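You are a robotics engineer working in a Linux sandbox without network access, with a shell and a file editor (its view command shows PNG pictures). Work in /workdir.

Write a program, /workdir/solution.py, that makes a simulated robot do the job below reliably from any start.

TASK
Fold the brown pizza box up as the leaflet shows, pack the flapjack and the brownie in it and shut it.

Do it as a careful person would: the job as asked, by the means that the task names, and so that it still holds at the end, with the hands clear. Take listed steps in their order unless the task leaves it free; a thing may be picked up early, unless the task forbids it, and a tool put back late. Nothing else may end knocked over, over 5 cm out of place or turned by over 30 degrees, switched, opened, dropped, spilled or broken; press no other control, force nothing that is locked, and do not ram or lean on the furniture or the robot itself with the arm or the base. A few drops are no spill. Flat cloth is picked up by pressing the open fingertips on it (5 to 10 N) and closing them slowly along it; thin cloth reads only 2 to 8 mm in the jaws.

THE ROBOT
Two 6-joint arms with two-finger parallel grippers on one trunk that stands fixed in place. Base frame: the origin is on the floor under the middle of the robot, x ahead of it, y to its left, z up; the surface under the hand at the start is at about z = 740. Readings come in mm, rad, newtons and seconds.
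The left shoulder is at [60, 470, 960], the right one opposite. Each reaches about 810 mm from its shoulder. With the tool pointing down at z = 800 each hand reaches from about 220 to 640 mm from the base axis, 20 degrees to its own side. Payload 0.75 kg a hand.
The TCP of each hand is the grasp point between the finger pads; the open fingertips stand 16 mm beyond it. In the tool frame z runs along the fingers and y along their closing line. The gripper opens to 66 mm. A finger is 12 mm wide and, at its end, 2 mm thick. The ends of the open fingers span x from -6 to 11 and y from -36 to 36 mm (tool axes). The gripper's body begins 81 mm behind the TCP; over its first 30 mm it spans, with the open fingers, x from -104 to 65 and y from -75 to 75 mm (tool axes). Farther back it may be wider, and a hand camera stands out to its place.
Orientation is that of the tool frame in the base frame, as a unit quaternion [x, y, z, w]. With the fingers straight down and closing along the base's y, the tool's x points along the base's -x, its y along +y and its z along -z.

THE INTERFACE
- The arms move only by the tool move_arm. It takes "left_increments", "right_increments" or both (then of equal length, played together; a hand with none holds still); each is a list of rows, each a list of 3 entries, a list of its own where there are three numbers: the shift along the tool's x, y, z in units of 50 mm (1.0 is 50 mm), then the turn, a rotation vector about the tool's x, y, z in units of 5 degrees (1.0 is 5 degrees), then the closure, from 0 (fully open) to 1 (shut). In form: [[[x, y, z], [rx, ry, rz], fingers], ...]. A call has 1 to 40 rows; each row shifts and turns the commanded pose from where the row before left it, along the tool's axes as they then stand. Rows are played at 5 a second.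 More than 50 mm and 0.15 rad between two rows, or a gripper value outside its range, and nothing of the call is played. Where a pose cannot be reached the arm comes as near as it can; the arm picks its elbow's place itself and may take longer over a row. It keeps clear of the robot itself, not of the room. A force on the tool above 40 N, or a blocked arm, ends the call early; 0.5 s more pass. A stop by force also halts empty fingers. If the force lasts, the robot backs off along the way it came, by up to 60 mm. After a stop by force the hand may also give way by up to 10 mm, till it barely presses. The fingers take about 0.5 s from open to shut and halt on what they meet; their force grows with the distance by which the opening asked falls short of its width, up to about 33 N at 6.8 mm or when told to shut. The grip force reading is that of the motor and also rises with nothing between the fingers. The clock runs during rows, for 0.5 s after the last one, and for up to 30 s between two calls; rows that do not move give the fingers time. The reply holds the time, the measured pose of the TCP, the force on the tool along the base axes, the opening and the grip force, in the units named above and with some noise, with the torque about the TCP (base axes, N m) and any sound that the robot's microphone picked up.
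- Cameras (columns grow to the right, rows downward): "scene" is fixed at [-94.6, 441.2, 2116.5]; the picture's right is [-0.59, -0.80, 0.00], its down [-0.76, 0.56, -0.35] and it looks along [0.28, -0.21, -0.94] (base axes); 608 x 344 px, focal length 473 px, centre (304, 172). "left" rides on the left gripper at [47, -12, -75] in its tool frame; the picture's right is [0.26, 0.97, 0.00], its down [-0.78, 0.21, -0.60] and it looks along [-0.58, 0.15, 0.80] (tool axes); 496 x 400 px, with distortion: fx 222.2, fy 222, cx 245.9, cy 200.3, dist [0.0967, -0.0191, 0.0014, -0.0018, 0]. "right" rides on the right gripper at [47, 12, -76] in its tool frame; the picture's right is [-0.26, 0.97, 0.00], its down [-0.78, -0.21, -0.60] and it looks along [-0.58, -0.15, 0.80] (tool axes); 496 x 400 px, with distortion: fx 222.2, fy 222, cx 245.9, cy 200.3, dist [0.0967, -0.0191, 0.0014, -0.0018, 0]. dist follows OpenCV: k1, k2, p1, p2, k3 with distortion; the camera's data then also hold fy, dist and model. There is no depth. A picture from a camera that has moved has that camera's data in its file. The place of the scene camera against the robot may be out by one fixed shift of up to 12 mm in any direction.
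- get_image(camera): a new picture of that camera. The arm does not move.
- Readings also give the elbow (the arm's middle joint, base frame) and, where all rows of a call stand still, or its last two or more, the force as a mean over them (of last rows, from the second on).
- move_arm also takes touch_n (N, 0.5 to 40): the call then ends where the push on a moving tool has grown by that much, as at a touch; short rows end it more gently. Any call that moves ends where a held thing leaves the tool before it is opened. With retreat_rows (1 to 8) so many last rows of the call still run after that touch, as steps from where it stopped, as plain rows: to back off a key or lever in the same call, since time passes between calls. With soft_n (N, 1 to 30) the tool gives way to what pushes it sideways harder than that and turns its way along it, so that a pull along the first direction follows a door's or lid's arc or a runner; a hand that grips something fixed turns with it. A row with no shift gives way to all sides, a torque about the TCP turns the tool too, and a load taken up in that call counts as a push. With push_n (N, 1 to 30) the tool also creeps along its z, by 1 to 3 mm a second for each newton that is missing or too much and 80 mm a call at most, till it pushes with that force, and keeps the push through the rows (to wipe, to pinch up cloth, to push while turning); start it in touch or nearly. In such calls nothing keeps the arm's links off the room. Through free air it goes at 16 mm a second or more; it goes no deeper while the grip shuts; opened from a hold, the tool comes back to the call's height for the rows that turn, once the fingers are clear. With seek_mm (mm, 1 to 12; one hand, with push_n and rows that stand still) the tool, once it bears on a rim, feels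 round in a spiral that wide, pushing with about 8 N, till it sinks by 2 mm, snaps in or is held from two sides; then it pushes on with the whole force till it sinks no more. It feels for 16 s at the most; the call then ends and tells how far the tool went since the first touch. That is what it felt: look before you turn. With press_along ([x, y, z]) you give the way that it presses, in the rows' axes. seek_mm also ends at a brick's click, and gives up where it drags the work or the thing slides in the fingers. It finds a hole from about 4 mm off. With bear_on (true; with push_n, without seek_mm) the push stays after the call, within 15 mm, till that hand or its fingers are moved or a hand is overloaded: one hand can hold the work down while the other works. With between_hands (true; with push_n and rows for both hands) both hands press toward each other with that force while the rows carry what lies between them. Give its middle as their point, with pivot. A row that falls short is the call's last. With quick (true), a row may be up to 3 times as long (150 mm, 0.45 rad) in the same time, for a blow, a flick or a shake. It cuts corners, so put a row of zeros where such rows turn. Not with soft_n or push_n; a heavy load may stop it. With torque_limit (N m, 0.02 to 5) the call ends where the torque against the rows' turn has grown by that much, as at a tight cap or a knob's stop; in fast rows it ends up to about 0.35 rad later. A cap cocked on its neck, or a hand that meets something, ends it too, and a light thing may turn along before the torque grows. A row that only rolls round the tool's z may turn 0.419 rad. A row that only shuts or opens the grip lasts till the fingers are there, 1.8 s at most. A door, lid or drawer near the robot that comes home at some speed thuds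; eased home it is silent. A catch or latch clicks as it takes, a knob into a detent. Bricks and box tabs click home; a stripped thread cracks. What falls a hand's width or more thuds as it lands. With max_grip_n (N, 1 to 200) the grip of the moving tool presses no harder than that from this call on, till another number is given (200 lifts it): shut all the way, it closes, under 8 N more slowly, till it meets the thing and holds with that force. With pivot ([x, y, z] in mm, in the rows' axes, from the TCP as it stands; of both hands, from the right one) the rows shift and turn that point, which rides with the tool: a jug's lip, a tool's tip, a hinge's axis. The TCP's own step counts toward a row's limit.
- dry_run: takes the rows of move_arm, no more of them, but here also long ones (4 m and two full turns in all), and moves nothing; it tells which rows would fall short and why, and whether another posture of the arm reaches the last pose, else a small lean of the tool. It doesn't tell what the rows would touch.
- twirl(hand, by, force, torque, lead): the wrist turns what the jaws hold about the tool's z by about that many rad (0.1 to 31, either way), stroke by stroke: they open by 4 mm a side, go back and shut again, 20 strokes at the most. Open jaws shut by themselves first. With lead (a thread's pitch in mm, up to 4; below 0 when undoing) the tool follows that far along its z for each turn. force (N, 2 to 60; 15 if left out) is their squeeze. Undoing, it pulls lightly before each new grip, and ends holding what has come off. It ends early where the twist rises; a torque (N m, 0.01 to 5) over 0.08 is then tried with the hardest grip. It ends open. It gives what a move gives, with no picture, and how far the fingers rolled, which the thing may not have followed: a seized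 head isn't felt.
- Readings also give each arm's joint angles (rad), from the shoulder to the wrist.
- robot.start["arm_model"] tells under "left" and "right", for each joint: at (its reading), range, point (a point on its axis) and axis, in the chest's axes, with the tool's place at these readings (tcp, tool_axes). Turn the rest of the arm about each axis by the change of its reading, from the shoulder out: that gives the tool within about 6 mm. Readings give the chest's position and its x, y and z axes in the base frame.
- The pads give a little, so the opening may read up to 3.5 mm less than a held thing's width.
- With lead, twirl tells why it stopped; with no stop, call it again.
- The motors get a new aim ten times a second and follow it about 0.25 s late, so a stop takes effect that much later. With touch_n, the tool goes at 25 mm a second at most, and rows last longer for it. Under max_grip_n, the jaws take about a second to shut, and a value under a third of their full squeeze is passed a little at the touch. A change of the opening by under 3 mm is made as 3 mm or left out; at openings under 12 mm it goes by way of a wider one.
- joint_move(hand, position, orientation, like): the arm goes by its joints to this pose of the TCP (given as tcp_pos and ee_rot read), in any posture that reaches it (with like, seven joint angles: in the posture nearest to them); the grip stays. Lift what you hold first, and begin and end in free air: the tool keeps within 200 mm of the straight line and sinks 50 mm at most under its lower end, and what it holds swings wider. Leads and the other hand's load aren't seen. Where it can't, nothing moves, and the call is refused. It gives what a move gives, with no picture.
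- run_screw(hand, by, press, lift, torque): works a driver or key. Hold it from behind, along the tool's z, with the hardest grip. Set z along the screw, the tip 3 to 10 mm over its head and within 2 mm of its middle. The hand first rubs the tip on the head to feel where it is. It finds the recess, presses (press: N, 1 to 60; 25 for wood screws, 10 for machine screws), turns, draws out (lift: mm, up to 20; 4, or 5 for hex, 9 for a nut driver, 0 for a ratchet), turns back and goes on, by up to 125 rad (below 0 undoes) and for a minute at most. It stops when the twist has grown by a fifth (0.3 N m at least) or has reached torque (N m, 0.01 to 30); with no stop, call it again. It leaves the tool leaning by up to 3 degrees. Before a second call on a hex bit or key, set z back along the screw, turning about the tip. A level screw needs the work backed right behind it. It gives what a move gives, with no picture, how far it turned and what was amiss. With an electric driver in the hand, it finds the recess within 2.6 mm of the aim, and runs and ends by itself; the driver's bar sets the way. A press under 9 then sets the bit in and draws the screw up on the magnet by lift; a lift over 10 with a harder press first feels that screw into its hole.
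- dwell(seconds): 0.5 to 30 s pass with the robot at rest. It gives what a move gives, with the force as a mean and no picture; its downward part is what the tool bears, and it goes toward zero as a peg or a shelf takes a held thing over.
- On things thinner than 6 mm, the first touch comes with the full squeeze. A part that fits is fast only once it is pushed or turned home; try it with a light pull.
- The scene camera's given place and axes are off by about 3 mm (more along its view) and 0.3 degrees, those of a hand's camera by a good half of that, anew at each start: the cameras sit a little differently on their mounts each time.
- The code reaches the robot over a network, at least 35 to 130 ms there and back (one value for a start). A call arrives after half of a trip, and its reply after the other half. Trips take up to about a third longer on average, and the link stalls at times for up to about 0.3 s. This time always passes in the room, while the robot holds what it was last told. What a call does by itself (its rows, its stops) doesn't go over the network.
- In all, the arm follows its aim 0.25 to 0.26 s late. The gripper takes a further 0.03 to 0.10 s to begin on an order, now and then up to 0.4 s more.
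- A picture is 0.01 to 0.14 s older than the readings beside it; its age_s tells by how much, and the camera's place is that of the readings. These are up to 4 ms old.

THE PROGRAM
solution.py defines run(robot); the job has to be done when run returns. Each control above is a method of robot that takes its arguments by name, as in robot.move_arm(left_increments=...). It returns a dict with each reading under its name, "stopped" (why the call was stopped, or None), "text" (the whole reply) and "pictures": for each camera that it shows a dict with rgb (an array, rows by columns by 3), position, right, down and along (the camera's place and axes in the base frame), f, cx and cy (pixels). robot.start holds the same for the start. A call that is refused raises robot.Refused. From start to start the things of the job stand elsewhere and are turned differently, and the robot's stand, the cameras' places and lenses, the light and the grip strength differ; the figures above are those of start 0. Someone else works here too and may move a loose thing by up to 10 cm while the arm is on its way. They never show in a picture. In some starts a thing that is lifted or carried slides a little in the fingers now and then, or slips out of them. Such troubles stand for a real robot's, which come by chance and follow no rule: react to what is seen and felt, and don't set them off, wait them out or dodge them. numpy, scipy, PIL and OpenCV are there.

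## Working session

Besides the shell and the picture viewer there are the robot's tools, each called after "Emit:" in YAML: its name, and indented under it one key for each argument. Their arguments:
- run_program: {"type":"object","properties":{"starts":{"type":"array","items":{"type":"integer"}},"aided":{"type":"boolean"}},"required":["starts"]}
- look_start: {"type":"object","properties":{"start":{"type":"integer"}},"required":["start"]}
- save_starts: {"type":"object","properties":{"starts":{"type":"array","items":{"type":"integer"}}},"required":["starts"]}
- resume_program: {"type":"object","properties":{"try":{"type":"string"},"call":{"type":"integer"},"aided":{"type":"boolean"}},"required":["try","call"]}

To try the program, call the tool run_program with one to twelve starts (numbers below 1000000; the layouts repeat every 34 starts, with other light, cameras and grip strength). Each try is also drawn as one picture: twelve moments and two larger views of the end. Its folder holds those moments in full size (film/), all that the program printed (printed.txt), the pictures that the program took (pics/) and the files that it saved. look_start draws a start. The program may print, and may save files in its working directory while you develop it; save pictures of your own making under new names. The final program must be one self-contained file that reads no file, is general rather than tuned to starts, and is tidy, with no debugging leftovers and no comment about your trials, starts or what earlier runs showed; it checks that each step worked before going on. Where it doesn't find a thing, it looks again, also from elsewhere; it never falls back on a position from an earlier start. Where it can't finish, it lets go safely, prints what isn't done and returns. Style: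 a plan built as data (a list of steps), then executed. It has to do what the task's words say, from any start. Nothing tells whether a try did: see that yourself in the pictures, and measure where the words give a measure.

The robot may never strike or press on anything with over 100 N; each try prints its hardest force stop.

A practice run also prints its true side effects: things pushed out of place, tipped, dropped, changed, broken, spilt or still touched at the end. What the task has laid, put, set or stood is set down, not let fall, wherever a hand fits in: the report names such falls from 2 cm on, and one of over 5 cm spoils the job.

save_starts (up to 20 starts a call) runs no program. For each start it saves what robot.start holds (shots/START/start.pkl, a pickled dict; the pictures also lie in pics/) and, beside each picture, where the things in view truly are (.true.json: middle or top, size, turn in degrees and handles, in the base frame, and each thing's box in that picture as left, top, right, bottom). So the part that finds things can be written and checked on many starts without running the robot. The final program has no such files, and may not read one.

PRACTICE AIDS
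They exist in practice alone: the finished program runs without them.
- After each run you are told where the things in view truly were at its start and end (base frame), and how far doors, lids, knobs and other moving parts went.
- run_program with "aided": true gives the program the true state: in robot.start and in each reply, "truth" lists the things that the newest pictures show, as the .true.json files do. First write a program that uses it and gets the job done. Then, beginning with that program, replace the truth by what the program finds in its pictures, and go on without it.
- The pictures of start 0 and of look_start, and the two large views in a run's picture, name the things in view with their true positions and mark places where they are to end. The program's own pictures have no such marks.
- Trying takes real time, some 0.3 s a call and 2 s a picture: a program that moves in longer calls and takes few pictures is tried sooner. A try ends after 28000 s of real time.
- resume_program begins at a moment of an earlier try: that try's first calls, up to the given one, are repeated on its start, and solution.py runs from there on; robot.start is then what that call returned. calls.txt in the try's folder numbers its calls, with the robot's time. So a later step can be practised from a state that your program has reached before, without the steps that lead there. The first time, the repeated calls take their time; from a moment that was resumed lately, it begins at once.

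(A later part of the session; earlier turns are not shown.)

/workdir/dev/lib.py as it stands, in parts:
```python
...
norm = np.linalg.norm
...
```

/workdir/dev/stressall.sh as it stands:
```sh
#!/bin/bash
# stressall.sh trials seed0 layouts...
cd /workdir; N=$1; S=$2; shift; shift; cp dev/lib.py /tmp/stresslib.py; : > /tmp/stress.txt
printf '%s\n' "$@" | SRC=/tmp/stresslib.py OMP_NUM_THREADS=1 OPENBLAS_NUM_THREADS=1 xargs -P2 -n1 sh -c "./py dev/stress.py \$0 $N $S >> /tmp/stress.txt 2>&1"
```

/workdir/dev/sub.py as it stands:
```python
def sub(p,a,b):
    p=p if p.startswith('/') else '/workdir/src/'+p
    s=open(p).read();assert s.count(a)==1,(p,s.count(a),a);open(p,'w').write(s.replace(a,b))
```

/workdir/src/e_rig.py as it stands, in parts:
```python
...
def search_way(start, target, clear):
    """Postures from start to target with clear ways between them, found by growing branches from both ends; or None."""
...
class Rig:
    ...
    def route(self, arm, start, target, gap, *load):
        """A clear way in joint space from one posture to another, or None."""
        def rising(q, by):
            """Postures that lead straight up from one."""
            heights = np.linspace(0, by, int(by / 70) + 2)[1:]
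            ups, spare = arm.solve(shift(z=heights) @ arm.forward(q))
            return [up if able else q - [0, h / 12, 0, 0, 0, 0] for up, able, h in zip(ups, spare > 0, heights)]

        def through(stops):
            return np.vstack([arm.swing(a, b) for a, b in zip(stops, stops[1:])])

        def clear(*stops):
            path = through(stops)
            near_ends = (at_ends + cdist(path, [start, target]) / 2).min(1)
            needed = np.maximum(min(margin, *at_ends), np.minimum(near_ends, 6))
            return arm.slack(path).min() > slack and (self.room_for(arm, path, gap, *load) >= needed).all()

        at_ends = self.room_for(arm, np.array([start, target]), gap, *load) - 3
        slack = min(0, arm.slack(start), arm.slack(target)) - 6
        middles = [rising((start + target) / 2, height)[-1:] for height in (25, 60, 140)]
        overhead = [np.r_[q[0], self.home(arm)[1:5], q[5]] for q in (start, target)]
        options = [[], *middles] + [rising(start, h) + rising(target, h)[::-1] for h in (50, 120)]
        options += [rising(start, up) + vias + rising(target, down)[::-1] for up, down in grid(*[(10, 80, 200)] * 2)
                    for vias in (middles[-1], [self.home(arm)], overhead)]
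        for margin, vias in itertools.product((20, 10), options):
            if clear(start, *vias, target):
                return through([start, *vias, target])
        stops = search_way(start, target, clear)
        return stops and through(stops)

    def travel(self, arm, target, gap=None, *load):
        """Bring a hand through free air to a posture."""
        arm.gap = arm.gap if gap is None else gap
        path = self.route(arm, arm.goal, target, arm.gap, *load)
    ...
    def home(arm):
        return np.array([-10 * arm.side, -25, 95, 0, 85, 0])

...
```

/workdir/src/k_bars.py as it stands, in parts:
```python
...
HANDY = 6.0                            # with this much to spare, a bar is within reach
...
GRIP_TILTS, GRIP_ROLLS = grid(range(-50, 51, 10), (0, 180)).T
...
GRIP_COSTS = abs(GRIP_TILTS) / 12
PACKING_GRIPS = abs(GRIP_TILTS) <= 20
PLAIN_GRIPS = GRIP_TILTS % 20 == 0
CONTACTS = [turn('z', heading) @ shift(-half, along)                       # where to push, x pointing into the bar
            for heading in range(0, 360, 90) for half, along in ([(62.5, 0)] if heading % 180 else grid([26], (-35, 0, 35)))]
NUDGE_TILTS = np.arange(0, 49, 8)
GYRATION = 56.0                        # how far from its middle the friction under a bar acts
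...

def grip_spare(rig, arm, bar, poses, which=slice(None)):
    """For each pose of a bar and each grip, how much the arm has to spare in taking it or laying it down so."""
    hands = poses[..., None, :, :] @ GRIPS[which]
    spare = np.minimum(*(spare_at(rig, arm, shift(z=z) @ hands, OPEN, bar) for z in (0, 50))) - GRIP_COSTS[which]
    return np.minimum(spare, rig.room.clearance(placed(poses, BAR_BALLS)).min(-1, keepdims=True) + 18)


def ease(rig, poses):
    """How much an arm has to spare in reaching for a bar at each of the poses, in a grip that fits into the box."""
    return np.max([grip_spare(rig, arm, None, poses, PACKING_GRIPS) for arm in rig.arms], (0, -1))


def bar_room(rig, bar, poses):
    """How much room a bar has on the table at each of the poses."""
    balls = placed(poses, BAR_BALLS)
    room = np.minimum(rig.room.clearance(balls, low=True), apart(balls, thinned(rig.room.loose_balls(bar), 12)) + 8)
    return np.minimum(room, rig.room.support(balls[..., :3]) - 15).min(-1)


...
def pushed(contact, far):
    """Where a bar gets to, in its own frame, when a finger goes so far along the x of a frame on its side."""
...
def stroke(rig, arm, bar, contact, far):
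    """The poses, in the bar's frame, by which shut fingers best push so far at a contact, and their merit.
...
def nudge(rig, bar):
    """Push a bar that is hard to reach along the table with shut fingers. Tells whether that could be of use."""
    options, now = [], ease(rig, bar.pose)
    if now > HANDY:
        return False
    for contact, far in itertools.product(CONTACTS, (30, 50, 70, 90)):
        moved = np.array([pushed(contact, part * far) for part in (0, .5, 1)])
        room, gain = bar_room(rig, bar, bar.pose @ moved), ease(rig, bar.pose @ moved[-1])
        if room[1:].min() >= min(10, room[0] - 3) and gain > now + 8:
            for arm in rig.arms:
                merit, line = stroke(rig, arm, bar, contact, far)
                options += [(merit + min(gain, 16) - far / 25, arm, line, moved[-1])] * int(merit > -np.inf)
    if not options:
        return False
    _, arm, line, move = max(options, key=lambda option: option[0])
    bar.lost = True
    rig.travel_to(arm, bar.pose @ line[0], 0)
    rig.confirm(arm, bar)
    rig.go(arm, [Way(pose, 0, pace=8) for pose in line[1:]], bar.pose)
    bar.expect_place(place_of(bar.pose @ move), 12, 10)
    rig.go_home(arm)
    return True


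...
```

```bash
cd /workdir; cp -r src /tmp/src_before10; cat > /tmp/e1.py <<'E'
from sub import sub
sub('e_rig.py','''        middles = [rising((start + target) / 2, height)[-1:] for height in (25, 60, 140)]
        overhead = [np.r_[q[0], self.home(arm)[1:5], q[5]] for q in (start, target)]
''','''        home = self.home(arm)
        middles = [rising((start + target) / 2, height)[-1:] for height in (25, 60, 140)]
        overhead = [np.r_[q[0], home[1:5], q[5]] for q in (start, target)]
''')
sub('e_rig.py','''for vias in (middles[-1], [self.home(arm)], overhead)]''','''for vias in (middles[-1], [home], overhead)]''')
sub('e_rig.py','''        stops = search_way(start, target, clear)
        return stops and through(stops)
''','''        stops = search_way(start, target, clear)
        if stops or min(norm(start - home), norm(target - home)) < 10:
            return stops and through(stops)
        legs = [self.route(arm, *ends, gap, *load) for ends in ((start, home), (home, target))]
        return None if any(leg is None for leg in legs) else np.vstack(legs)
''')
sub('k_bars.py','''def ease(rig, poses):
    """How much an arm has to spare in reaching for a bar at each of the poses, in a grip that fits into the box."""
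    return np.max([grip_spare(rig, arm, None, poses, PACKING_GRIPS) for arm in rig.arms], (0, -1))
''','''def ease(rig, poses, grips=PACKING_GRIPS):
    """How much an arm has to spare in reaching for a bar at each of the poses, in the best of these grips."""
    return np.max([grip_spare(rig, arm, None, poses, grips) for arm in rig.arms], (0, -1))
''')
sub('k_bars.py','''    options, now = [], ease(rig, bar.pose)
    if now > HANDY:
        return False
    for contact, far in itertools.product(CONTACTS, (30, 50, 70, 90)):
        moved = np.array([pushed(contact, part * far) for part in (0, .5, 1)])
        room, gain = bar_room(rig, bar, bar.pose @ moved), ease(rig, bar.pose @ moved[-1])
        if room[1:].min() >= min(10, room[0] - 3) and gain > now + 8:
            for arm in rig.arms:
                merit, line = stroke(rig, arm, bar, contact, far)
                options += [(merit + min(gain, 16) - far / 25, arm, line, moved[-1])] * int(merit > -np.inf)
''','''    if ease(rig, bar.pose) > HANDY:
        return False
    options = []
    for contact, far in itertools.product(CONTACTS, (30, 50, 70, 90)):
        moved = np.array([pushed(contact, part * far) for part in (0, .5, 1)])
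        room = bar_room(rig, bar, bar.pose @ moved)
        reach = np.minimum([ease(rig, bar.pose @ moved, grips) for grips in (PACKING_GRIPS, ALL_GRIPS)], 16).mean(0)
        if room[1:].min() >= min(10, room[0] - 3) and reach[-1] > reach[0] + 4:
            for arm in rig.arms:
                merit, line = stroke(rig, arm, bar, contact, far)
                options += [(merit + reach[-1] - far / 25, arm, line, moved[-1])] * int(merit > -np.inf)
''')
sub('k_bars.py','''PACKING_GRIPS = abs(GRIP_TILTS) <= 20
PLAIN_GRIPS = GRIP_TILTS % 20 == 0
''','''ALL_GRIPS = slice(None)
PACKING_GRIPS = abs(GRIP_TILTS) <= 20  # these fit into the box
PLAIN_GRIPS = GRIP_TILTS % 20 == 0
''')
sub('k_bars.py','which=slice(None)):','grips=ALL_GRIPS):')
sub('k_bars.py','GRIPS[which]','GRIPS[grips]')
sub('k_bars.py','GRIP_COSTS[which]','GRIP_COSTS[grips]')
sub('k_bars.py','NUDGE_TILTS = np.arange(0, 49, 8)','NUDGE_TILTS = np.array([0, 10, 20, 30, 38, 44, 50])')
E
./py /tmp/e1.py; dev/b.sh; ls /tmp/known*.pkl | wc -l; time dev/stressall.sh 5 0 9 8 13 21 23 27; cat /tmp/stress.txt | sort -n
```

```text
15
Still running in the background as job /tmp/bash_jobs.1000/c662d2c70bab (pid 15708).
```

```bash
cd /workdir; cat src/g_steps.py
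```

```text
# ---------------------------------------------------------------- the steps

SIDES = {'right': 1, 'left': -1}
FRONT = ('front wall', 'wall top', 'inner wall')
FRONT_EARS = ('right front ear', 'left front ear')
WALLS = ('right wall', 'left wall')
LID = ('back wall', 'lid', 'flap', 'right wing', 'left wing')
SPRING_BACK = .585                     # a crease that is held for SETTING seconds keeps this share of its angle
SETTING = 7
HOVER = 100.0
EDGE_PUSH = 17.0
TILTS = (15, 28, 40)                   # of fingers that press on card; leaning farther, they slide


def leaning(lean, side, flip):
    """Fingers down, leaning toward x and toward y; the jaws close along x."""
    return turn('y', -lean) @ turn('x', side) @ pointing(0, 0, 90 * flip)


def rear_tip(hand, gap):
    """The lowest corner of the rear finger of a leaning hand, in the hand's own frame."""
    return shift(-5 * np.sign(round(hand[2, 0], 1)), -np.sign(hand[0, 1]) * gap / 2)


def on_arc(angle, radius, height=0.0):
    """x and z of a point on a panel that is folded up by the angle, in the frame of its crease."""
    return -radius * cos(angle), height + radius * sin(angle)


def push(angle, inward, onward):
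    """A force on a panel that is folded up by the angle: toward its crease, and round it."""
    return inward * cos(angle) + onward * sin(angle), 0, onward * cos(angle) - inward * sin(angle)


def within(pose, **beats):
    return {beat: [way.within(pose) for way in ways] for beat, ways in beats.items()}


def pressing(spots):
    """Roles that hold the box down with shut fingers on one of the spots."""
    for spot, azimuth, tilt, roll in itertools.product(spots, range(0, 360, 45), TILTS, range(0, 360, 90)):
        above, near, on = (shift(*spot, z) @ pointing(azimuth, tilt, roll) for z in (HOVER, CARD + 9, CARD))
        yield Role({'hold': [Way(above, 0), Way(near, 0), Way(on, 0, -3 * UP, pace=3), Way(on, 0, -12 * UP, rest=2)],
                    'let go': [Way(on, 0, -6 * UP), Way(near, 0, pace=5), Way(above, 0)]}, cost=(tilt / 25) ** 2)


def pinch(angles, panel, side, u, v, tilt, flip):
    """The hand astride an upright panel at a point of the blank; a tilt above zero points it toward the lid."""
    part = shift(z=-TABLE) @ BOX.parts(BOX.state(angles))[BOX.names.index(panel)]
    return part @ shift(side * u, v, CARD / 2) @ turn('z', 90 + side * (90 - tilt)) @ turn('y', 90) @ turn('z', 90 * flip)


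def standing_walls(angles):
    return [(wall, side) for wall, side in zip(WALLS, SIDES.values()) if angles[wall] > 70]


def wall_grips(angles, places, tilts):
    """Poses astride the side walls that stand."""
    for (wall, side), v, tilt, flip in itertools.product(standing_walls(angles), places, tilts, (1, -1)):
        yield pinch(angles, wall, side, 86.5 + 32 + abs(tilt) / 8, v, tilt, flip)


def taking(pose, gap=44):
    return [Way(shift(z=65) @ pose, gap), Way(pose, gap, rest=1), Way(pose, 0, rest=3)]


def leaving(pose, gap=30):
    return [Way(pose, gap, rest=2), Way(shift(z=65) @ pose, gap)]


def check_pinch(hand):
    if not 1 < hand.arm.width < 6:
        raise Trouble(f'the {hand.arm.name} hand has no card in it')


class Step:
    title = ''
    order = ()                         # of the beats of all its parts
    touched = ()                       # the panels that the leading hand may touch
    course = [{}]                      # angles that the box goes through; the last are the result
    mishaps = []                       # angles that it may be left with instead
    supports = np.zeros((0, 2))        # points in the box's frame that need the table under them
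    focus = (0, 0)                     # the point from above which the result shows

    def parts(self, angles):
        """The roles for the leading hand; then for each part of the other hand its roles, what they touch,
        and through how many stages of the course they stay, if not through all."""
        raise NotImplementedError

    def situation(self, angles):
        """What the roles depend on, as far as it can come to differ from what was planned."""
        return None

    def make_ready(self, rig, later):
        """Do one thing that has to come first, and tell whether there was any."""
        return False

    def perform(self, rig, *hands):
        raise NotImplementedError

    def done(self, rig):
        raise NotImplementedError


class Crease(Step):
    """Lift a flat panel by its edge, and bend it so far over that it springs back to the angle wanted."""
    order = ('hold', 'touch', 'push', 'flick', 'reach', 'bend', 'back', 'let go')

    def __init__(self, panel, length, angle, least, carried=()):
        self.title, self.panel, self.length = f'fold up the {panel}', panel, length
        self.angle, self.least, self.peak, self.reached = angle, least, angle / SPRING_BACK, None
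        self.touched, self.crease, self.slips = (panel, *carried), BOX.panels[panel].crease, 0
        self.course = [{panel: a} for a in (60, 120, self.peak)] + [{panel: angle} | dict.fromkeys(carried, -30)]
        self.mishaps = [{panel: a} | dict.fromkeys(carried, 0) for a in (0, 20, 40, 65)]
        self.supports = apply(self.crease, np.array([[-length - 10, 0, 0], [100, 0, 0]]))[:, :2]
        self.focus = self.supports[1]

    def situation(self, angles):
        return self.slips or None

    def parts(self, angles):
        spots = apply(self.crease, grid([90, 115, 140], [0], [0]))[:, :2]
        return [(self.lifting(angles.get(self.panel, 0), side, flip) for side in (-35, -25, -15, 15, 25, 35)
                 for flip in (1, -1)), (pressing(spots), ())]

    def lifting(self, start, side, flip):
        hand, edge, radius = leaning(9, side, flip), self.length, self.length - 12

        def at(x, z, gap=OPEN, **more):
            return Way(shift(x, 0, z) @ hand @ inv(rear_tip(hand, gap)), gap, **more)

        def on_face(angle, force, gap=22, **more):
            return at(*on_arc(angle - atan(CARD / 2, radius), radius, CARD / 2), gap, load=push(angle, 0, force), **more)

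        def under_edge(angle):
            x, z = on_arc(angle, edge)
            return at(x + 1, max(z - 14, 1), load=(4, 0, 1.5 * (z > 15)), pace=6)

        outside, rest, inward, beats = -edge - 11, self.peak * SPRING_BACK, EDGE_PUSH + 2 * self.slips, {}
        above = at(outside, HOVER - 10)
        if start < 10:
            beats = dict(
                touch=[above, at(outside, 12), at(outside, 0, load=(0, 0, -6), pace=4, rest=1)],
                push=[at(outside + 2, 0, load=(0, 0, -2)), at(-edge, 0, load=(0, 0, -2), pace=3),
                      at(-edge, 0, load=push(0, 9, 0)), at(-edge, 0, load=push(0, inward, 0), rest=1)],
                flick=[at(*on_arc(a, edge), load=push(a, inward, min(a, 5.5))) for a in (0, 15, 29, 40, 50)])
            above, start = at(*on_arc(42, edge + 30)), 20
        arc = [under_edge(a) for a in (15, 25, 35, 45, 60, 75) if a > min(start - 12, 50)]
        return Role(within(
            self.crease, **beats,
            reach=[above, at(outside - 4, 40), at(outside, on_arc(max(start - 12, 0), edge)[1] / 2 + 1, pace=10)],
            bend=arc + [on_face(88, 4, rest=1)] + [on_face(a, 4, pace=8) for a in np.linspace(88, self.peak - 12, 7)[1:]]
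            + [on_face(self.peak, 4, pace=4, rest=1)],
            back=[on_face(a, 0) for a in np.linspace(self.peak, rest, 6)[1:]]
            + [on_face(rest - 24, 0, 44), at(on_arc(rest - 24, radius)[0], HOVER - 10, 44)]), cost=abs(abs(side) - 22) / 6)

    def finger(self, hand):
        """At what angle about the crease the rear fingertip is, and how far from the crease."""
        tip = inv(hand.frame @ self.crease) @ hand.arm.tip
        x, _, z = (tip @ rear_tip(tip, hand.arm.gap))[:3, 3] - [0, 0, CARD / 2]
        return atan(z, -x) + atan(CARD / 2, np.hypot(x, z)), np.hypot(x, z)

    def flick(self, hand, holder):
        """Push on the edge so hard that friction carries it up with the finger."""
        hand.come('touch')
        hand.feel('touch', UP)
        if hand.feel('push', self.crease[:3, 0], holder) > 9:
            raise Trouble('the finger rode over the edge')
        pushing = -hand.arm.force @ (hand.frame @ self.crease)[:3, 0]
        more = np.clip(EDGE_PUSH / max(pushing, 1), 1, 1.25)
        first, *rest = [replace(way, load=more * way.load) for way in hand.role.beats['flick']]
        hand.follow([replace(first, rest=1), *rest], holder)
        if not 5 < self.finger(hand)[0] < 110:
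            self.slips += 1
            raise Trouble('the finger slipped off the edge')

    def perform(self, rig, hand, holder):
        holder.hold_down(27)
        if 'flick' in hand.role.beats:
            self.flick(hand, holder)
        else:
            hand.come('reach')
        hand.play('reach', holder)
        hand.play('bend', holder)
        for force in range(6, 25, 2):
            if self.finger(hand)[0] > self.peak - 2:
                break
            load = self.crease[:3, :3] @ push(self.peak, 0, force)
            hand.follow([replace(hand.role.beats['bend'][-1], load=load)], holder)
        rig.wait(SETTING)
        self.reached = self.finger(hand)[0]
        hand.play('back', holder)
        holder.play('let go')

    def done(self, rig):
        angle = rig.room.box.angles[self.panel]
        if self.reached and self.angle / 2 < angle < self.least:
            self.peak = min(self.reached + (self.angle - angle) / SPRING_BACK, self.peak + 8, 168)
        self.reached = None
        return angle >= self.least


class Ear(Step):
    """Pinch an ear from above and twist it in."""
    order = ('hold', 'take', 'twist', 'back', 'let go')
    peak = 151

    def __init__(self, side, end):
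        self.panel, self.side, self.end = f'{side} {end} ear', SIDES[side], 1 if end == 'back' else -1
        self.title, self.touched, self.twisted = f'fold in the {self.panel}', (self.panel,), False
        self.wall = f'{side} wall'
        self.course = [{self.panel: a, self.wall: 90} for a in (self.peak, 88)]
        self.mishaps = [{self.panel: a} for a in (-45, -15, 15)]

    def parts(self, angles):
        spots = grid([-45 * self.side], [-180, -40, 40, 130])
        return [(self.twisting(angles, tilt, flip) for tilt in (-15, 0, 15) for flip in (1, -1)), (pressing(spots), ())]

    def twisting(self, angles, tilt, flip):
        def at(angle, wall=91):
            return pinch({self.panel: angle, self.wall: wall}, self.panel, self.side, 86.5 + 34, self.end * (88.3 + 44),
                         tilt, flip)

        start = angles[self.panel]
        return Role({'take': taking(at(start, angles[self.wall]), 58),
                     'twist': [Way(at(a), 0) for a in np.linspace(start, self.peak, 16)[1:]],
                     'back': [Way(at(a), 0) for a in np.linspace(self.peak, 88, 6)[1:]] + leaving(at(88))}, abs(tilt) / 2)

    def perform(self, rig, hand, holder):
        holder.hold_down(18)
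        hand.come('take')
        hand.play('take')
        check_pinch(hand)
        hand.play('twist')
        rig.wait(SETTING)
        check_pinch(hand)
        self.twisted = True
        hand.play('back')
        holder.play('let go')

    def done(self, rig):
        return self.twisted and rig.room.box.angles[self.panel] > 55


class RaiseFront(Step):
    """Tip the box up by a side wall, put a finger under the front and fold that up at its lowest crease."""
    title = 'fold up the front wall'
    order = ('take', 'tip', 'under', 'lower', 'hold', 'fold', 'back', 'let go')
    touched = FRONT
    course = [{'front wall': a} for a in (20, 92, 48)]
    mishaps = [{'front wall': a} for a in (0, 15, 30)]
    supports = np.array([[0, -150.]])
    focus = (0, -40)

    def parts(self, angles):
        return [(self.folding(side, flip) for side in (-30, -15, 0, 15, 30) for flip in (1, -1)),
                (map(self.tipping, wall_grips(angles, (-20, 10, 40), (-40, -20, 0))), WALLS),
                (pressing(grid([-25, 25], [0, 35])), ())]

    @staticmethod
    def tipping(grip):
        lid_end = shift(y=372)
        return Role({'take': taking(grip), 'tip': [Way(lid_end @ turn('x', -4.5) @ inv(lid_end) @ grip, 0, pace=6)],
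                     'lower': [Way(shift(z=2) @ grip, 0, pace=6)] + leaving(shift(z=2) @ grip, 44)})

    @staticmethod
    def folding(side, flip):
        def at(x, z, lean, **more):
            hand = leaning(lean, side, flip)
            return Way(shift(x, 0, z) @ hand @ inv(rear_tip(hand, OPEN)), **more)

        return Role(within(
            BOX.panels['front wall'].crease,
            under=[at(-175, 60, 50), at(-165, 8, 50), at(-100, 8, 50, pace=10), at(-95, 18, 50, pace=10)],
            fold=[at(*on_arc(a, r), lean, pace=10)
                  for a, r, lean in ((25, 95, 45), (45, 92, 35), (60, 90, 25), (75, 90, 15), (92, 90, 10))],
            back=[at(*on_arc(a, r), 10) for a, r in ((70, 90), (45, 105), (42, 150))] + [at(-130, 140, 10)]),
            cost=abs(side) / 8)

    def perform(self, rig, hand, lifter, holder):
        hand.come('under')
        lifter.come('take')
        lifter.play('take')
        check_pinch(lifter)
        lifter.play('tip')
        check_pinch(lifter)
        hand.play('under')
        lifter.play('lower')
        holder.hold_down(20, look=False)
        hand.play('fold')
        rig.wait(3)
        hand.play('back')
        holder.play('let go')

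    def done(self, rig):
        return rig.room.box.angles['front wall'] > 36


class RollFront(Step):
    """Roll the inner wall over the front ears, then squeeze and rock it till its tabs click into the base."""
    title = 'roll the inner wall over and lock it'
    order = ('hold', 'roll', 'clasp', 'let go', 'squeeze', 'rock', 'leave')
    touched = FRONT + FRONT_EARS
    course = [dict(zip(FRONT, (90, 80, 100))) | dict.fromkeys(FRONT_EARS + WALLS, 90)]
    mishaps = [dict(zip(FRONT, angles)) for angles in ((48, 0, 0), (52, 30, 15), (52, 54, 32), (55, 50, 60))]
    focus = (0, -40)

    def situation(self, angles):
        """Whether the front is curled so far already that a push on the inner wall would flatten it."""
        return sum(angles[panel] for panel in FRONT) > 145 or None

    def parts(self, angles):
        return [(self.rolling(self.situation(angles), side, flip) for side in (-20, -10, 0, 10, 20) for flip in (1, -1)),
                (pressing(grid([-25, 25], [35, 70])), ())]

    @staticmethod
    def rolling(curled, side, flip):
        def astride(x, z, lean, gap, **more):
            return Way(shift(x, 0, z) @ leaning(lean, side, flip), gap, **more)

        def ahead(x, z, lean, load=(0, 0, 0), pace=8):
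            return Way(astride(x, z, lean, OPEN).pose @ shift(y=-flip * OPEN / 2), OPEN, load, pace)

        def behind(x, z, lean, gap=OPEN, load=(0, 0, 0), pace=8):
            return Way(astride(x, z, lean, gap).pose @ shift(y=flip * gap / 2), gap, load, pace)

        if curled:
            roll = [behind(-90, 90, 40), behind(-55, 30, 40, pace=12), behind(-20, 40, 32, load=(3, 0, 0)),
                    behind(-2, 44, 26, 56, (5, 0, 0)), behind(-2, 42, 22, 42, (5, 0, 0))]
            clasp = [behind(-2, 36, 12, 36, (4, 0, -3), 4), astride(13, 26, 0, 29, pace=4, rest=1)]
        else:
            over = [ahead(*on_arc(90 + a, 24, 58.6), 25 if a < 30 else 15, np.add(push(90 + a, 0, 6), (2, 0, 0)))
                    for a in range(20, 121, 20)]
            roll = [ahead(-110, 140, 25), ahead(-95, 70, 25, pace=20), ahead(-50, 75, 25, (2, 0, 0)),
                    ahead(-3, 82.6, 25, (4, 0, 0)), *over, ahead(28, 36, 8, (0, 0, -4)), ahead(28, 28, 4, (0, 0, -3))]
            clasp = [astride(8, 24, 0, 40, rest=1), astride(13, 26, 0, 29, rest=1)]
        return Role(within(
            BOX.panels['front wall'].crease, roll=roll, clasp=clasp,
            squeeze=[astride(7, 24, -15, 29, pace=3), astride(7, 24, -15, 0, load=(0, 0, -4), rest=3)],
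            rock=[astride(x, 24, lean, 0, load=(0, 0, -4), rest=2)
                  for lean, x in ((-10, 5), (-5, 4), (0, 3.5), (4, 3.5), (-5, 3), (-12, 1))],
            leave=[astride(3.5, 24, 0, 0)] + leaving(astride(3.5, 24, 0, 0).pose, OPEN)), cost=abs(side) / 4)

    def perform(self, rig, hand, holder):
        holder.hold_down(22)
        hand.come('roll')
        rig.heard = ''
        hand.play('roll', holder)
        hand.play('clasp', holder)
        holder.play('let go')
        rig.room.box.expect_angles(self.course[-1], 5)
        rig.go_home(holder.arm)
        hand.play('squeeze')
        for _ in range(4):
            hand.play('rock')
            if 'click' in rig.heard:
                break
        hand.play('leave')

    def done(self, rig):
        return rig.room.box.angles['front wall'] > 80


class RaiseLid(Step):
    """Pinch a wing and swing the lid up about the back wall's crease, so that it stays partly raised."""
    title = 'raise the lid'
    order = ('hold', 'take', 'swing', 'back', 'let go')
    touched = LID
    peak, rest = 72, 28
    course = [{'back wall': peak, 'lid': 6}, {'back wall': rest, 'lid': 0}]
    mishaps = [{'back wall': 0, 'lid': 0}]
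    focus = (0, 150)

    def parts(self, angles):
        grips = itertools.product(SIDES, (215, 245, 275), (-45, -30, -15), (1, -1))
        return [(self.swinging(angles, *grip) for grip in grips), (pressing(grid([-30, 30], [-20, 25])), ())]

    def swinging(self, angles, side, v, tilt, flip):
        def at(angle):
            return pinch(angles | {'back wall': angle, 'lid': angle / 12}, wing, SIDES[side], 82 + 29, v, tilt, flip)

        wing, start = f'{side} wing', angles['back wall']
        free = at(self.rest)
        return Role({'take': taking(at(start)),
                     'swing': [Way(at(a), 0, pace=12) for a in np.linspace(start, self.peak, 10)[1:]],
                     'back': [Way(at(a), 0) for a in np.linspace(self.peak, self.rest, 5)[1:]]
                     + [Way(free, 30, rest=2), Way(free @ shift(z=-70), 30)]}, abs(tilt + 30) / 10)

    def perform(self, rig, hand, holder):
        holder.hold_down(20)
        hand.come('take')
        hand.play('take')
        check_pinch(hand)
        hand.play('swing')
        rig.wait(SETTING)
        hand.play('back')
        holder.play('let go')

    def done(self, rig):
        return rig.room.box.angles['back wall'] > 17


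def on_lid(back_wall, lid, along, off=0.0):
    """The point so far along the lid from its crease and so far off its outer face."""
    pose = (shift(0, 91.5, CARD / 2) @ turn('x', back_wall) @ shift(y=57) @ turn('x', lid)
            @ shift(0, along, -CARD / 2 - off))
    return shift(*pose[:3, 3])


class Shut(Step):
    """One hand pushes the lid up and over; the other curls the flap in behind the front wall and presses the lid home."""
    title = 'shut the lid'
    order = ('take', 'raise', 'free', 'lower', 'catch', 'block', 'curl', 'tuck', 'press', 'off', 'leave')
    touched = LID
    course = [{'back wall': b, 'lid': a} for b, a in ((60, 10), (90, 24), (90, 45))] + [
        {'back wall': 89, 'lid': 92, 'flap': 87, 'right back ear': 90, 'left back ear': 90}]
    mishaps = [{'back wall': b, 'lid': a}
               for b, a in ((27, 0), (46, 12), (48, 35), (55, 55), (85, 45), (85, 65), (88, 78))]
    stages = ((45, 8, 145, 60), (62, 11, 142, 58), (80, 14, 139, 55), (90, 23, 136, 50), (90, 36, 122, 47),
              (90, 50, 108, 50), (90, 62, 95, 55))     # back wall, lid, where on the lid to push, tilt of the fingers
    steadied = 114                     # till the lid has swung so far, the other hand holds the box

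    def parts(self, angles):
        return [(self.pushing(min(angles['back wall'], 88), angles['lid'], side, roll)
                 for side in range(-40, 41, 10) for roll in range(0, 360, 45)),
                (map(self.steadying, wall_grips(angles, (-35, -27, -20), (30, 38, 46, 54))), WALLS, 2),
                ((self.tucking(side, flip) for side in (-20, -10, 0, 10, 20) for flip in (1, -1)), LID)]

    @staticmethod
    def steadying(grip):
        return Role({'take': [Way(grip @ shift(z=-90), 30), Way(grip, 30, rest=2), Way(grip, 0, (0, 0, -2), rest=3)],
                     'free': [Way(grip, 26, rest=2), Way(grip @ shift(z=-145), 26)]})

    def pushing(self, back_wall, lid, side, roll):
        def at(point, tilt, **more):
            return Way(point @ turn('x', -tilt) @ turn('y', side) @ pointing(-90, 0, roll), 0, **more)

        stages = [(b, max(a, min(lid, 62)), along, tilt) for b, a, along, tilt in self.stages if b > back_wall]
        ways = [at(on_lid(*pose), tilt, pace=10) for *pose, tilt in stages]
        steadied = sum(b + a <= self.steadied for b, a, *_ in stages)
        return Role({
            'raise': [at(on_lid(back_wall, lid, stages[0][2], 45), stages[0][3])] + ways[:steadied],
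            'lower': ways[steadied:],
            'block': [at(on_lid(90, 62, 80, 20), 55), at(shift(0, 125, 100), 50), at(shift(0, 125, 45), 35),
                      at(shift(0, 96, 45), 30, pace=10)],
            'leave': [at(shift(0, 125, 45), 30), at(shift(0, 135, HOVER + 20), 30)]}, cost=abs(side) / 8)

    @staticmethod
    def tucking(side, flip):
        def at(short, tilt, gap, onward=0, down=0):
            upper = on_lid(90, 90 - short, 143.5)
            return Way(upper @ turn('z', 90) @ leaning(tilt, side, flip) @ shift(y=-flip * gap / 2), gap,
                       (0, onward, -down), pace=8)

        first = at(25, 18, 53, 0, 2)
        return Role({
            'catch': [Way(shift(0, -60, 75) @ first.pose, 53), Way(shift(0, -6, 22) @ first.pose, 53), first],
            'curl': [at(24, 27, 46, 2, 2), replace(at(22, 35, 39, 3, 3), rest=1)],
            'tuck': [at(16, 41, 39, 3, 3), at(12, 44, 39, 3, 3), at(12, 25, 50, 0, 3), at(11, 12, OPEN, 0, 3)],
            'press': [at(5, 10, OPEN, 0, 4), at(0, 10, OPEN, 0, 6)],
            'off': [at(3, 10, OPEN), replace(at(28, 10, OPEN), pace=20)]}, cost=abs(side) / 4)

    def perform(self, rig, pusher, steadier, tucker):
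        steadying = len(pusher.role.beats['raise']) > 1
        if steadying:
            steadier.come('take')
            steadier.play('take')
            check_pinch(steadier)
        pusher.come('raise', look=not steadying)
        if steadying:
            pusher.play('raise')
            rig.wait(4)
            steadier.play('free')
        pusher.play('lower')
        rig.room.box.expect_angles({'back wall': 90, 'lid': 62}, 5)
        tucker.come('catch')
        pusher.frame = tucker.frame
        tucker.play('catch')
        pusher.play('block')
        for beat in ('curl', 'tuck', 'press'):
            tucker.play(beat, pusher)
            if tucker.lag[2] > 12 or tucker.arm.width > tucker.arm.gap + 8:
                raise Trouble('the flap did not go in')
        rig.wait(8)
        tucker.play('off')
        pusher.play('leave')

    def done(self, rig):
        """Only a slanting view shows whether the lid is all the way down."""
        box = rig.room.box
        if box.angles['back wall'] + box.angles['lid'] > 160:
            box.expect_angles(self.course[-1], 3)
            inspect(rig, [{'lid': 88}], beside=260 * box.pose[:2, 1])
        return box.angles['back wall'] + box.angles['lid'] > 173
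```

```bash
cd /workdir; sort -n /tmp/stress.txt
```

```text
8 0 done 34s s9 p2 n4 0 
8 1 done 35s s9 p3 n4 0 
8 2 done 34s s9 p2 n4 0 
8 3 done 32s s9 p2 n1 0 
8 4 done 36s s11 p2 n5 0 
9 0 done 88s s10 p2 n1 0 
9 1 done 85s s10 p3 n0 0 
9 2 done 78s s10 p2 n0 0 
9 3 done 70s s10 p3 n0 0 
9 4 done 65s s10 p2 n0 0 
13 0 done 43s s10 p2 n2 0 
13 1 done 40s s9 p2 n4 0 
13 2 done 32s s8 p1 n2 0 
13 3 done 33s s8 p2 n2 0 
13 4 done 41s s7 p3 n2 0 
21 0 done 27s s8 p1 n2 0 
21 1 done 27s s8 p1 n2 0 
21 2 FAIL could not pack the brownie 25s s8 p1 n0 5 {'no place on the table to pack the brownie'}
21 3 done 27s s8 p2 n1 0 
21 4 done 26s s8 p1 n2 0 
23 0 done 29s s7 p2 n0 0 
23 1 done 28s s7 p3 n0 0 
23 2 done 38s s7 p4 n0 0 
23 3 done 32s s8 p3 n0 0 
23 4 done 41s s12 p1 n5 0 
27 0 done 30s s10 p2 n0 0 
27 1 done 30s s10 p3 n0 0 
27 2 done 32s s11 p2 n1 0 
27 3 done 27s s11 p1 n0 0 
27 4 done 27s s8 p1 n1 0 
```

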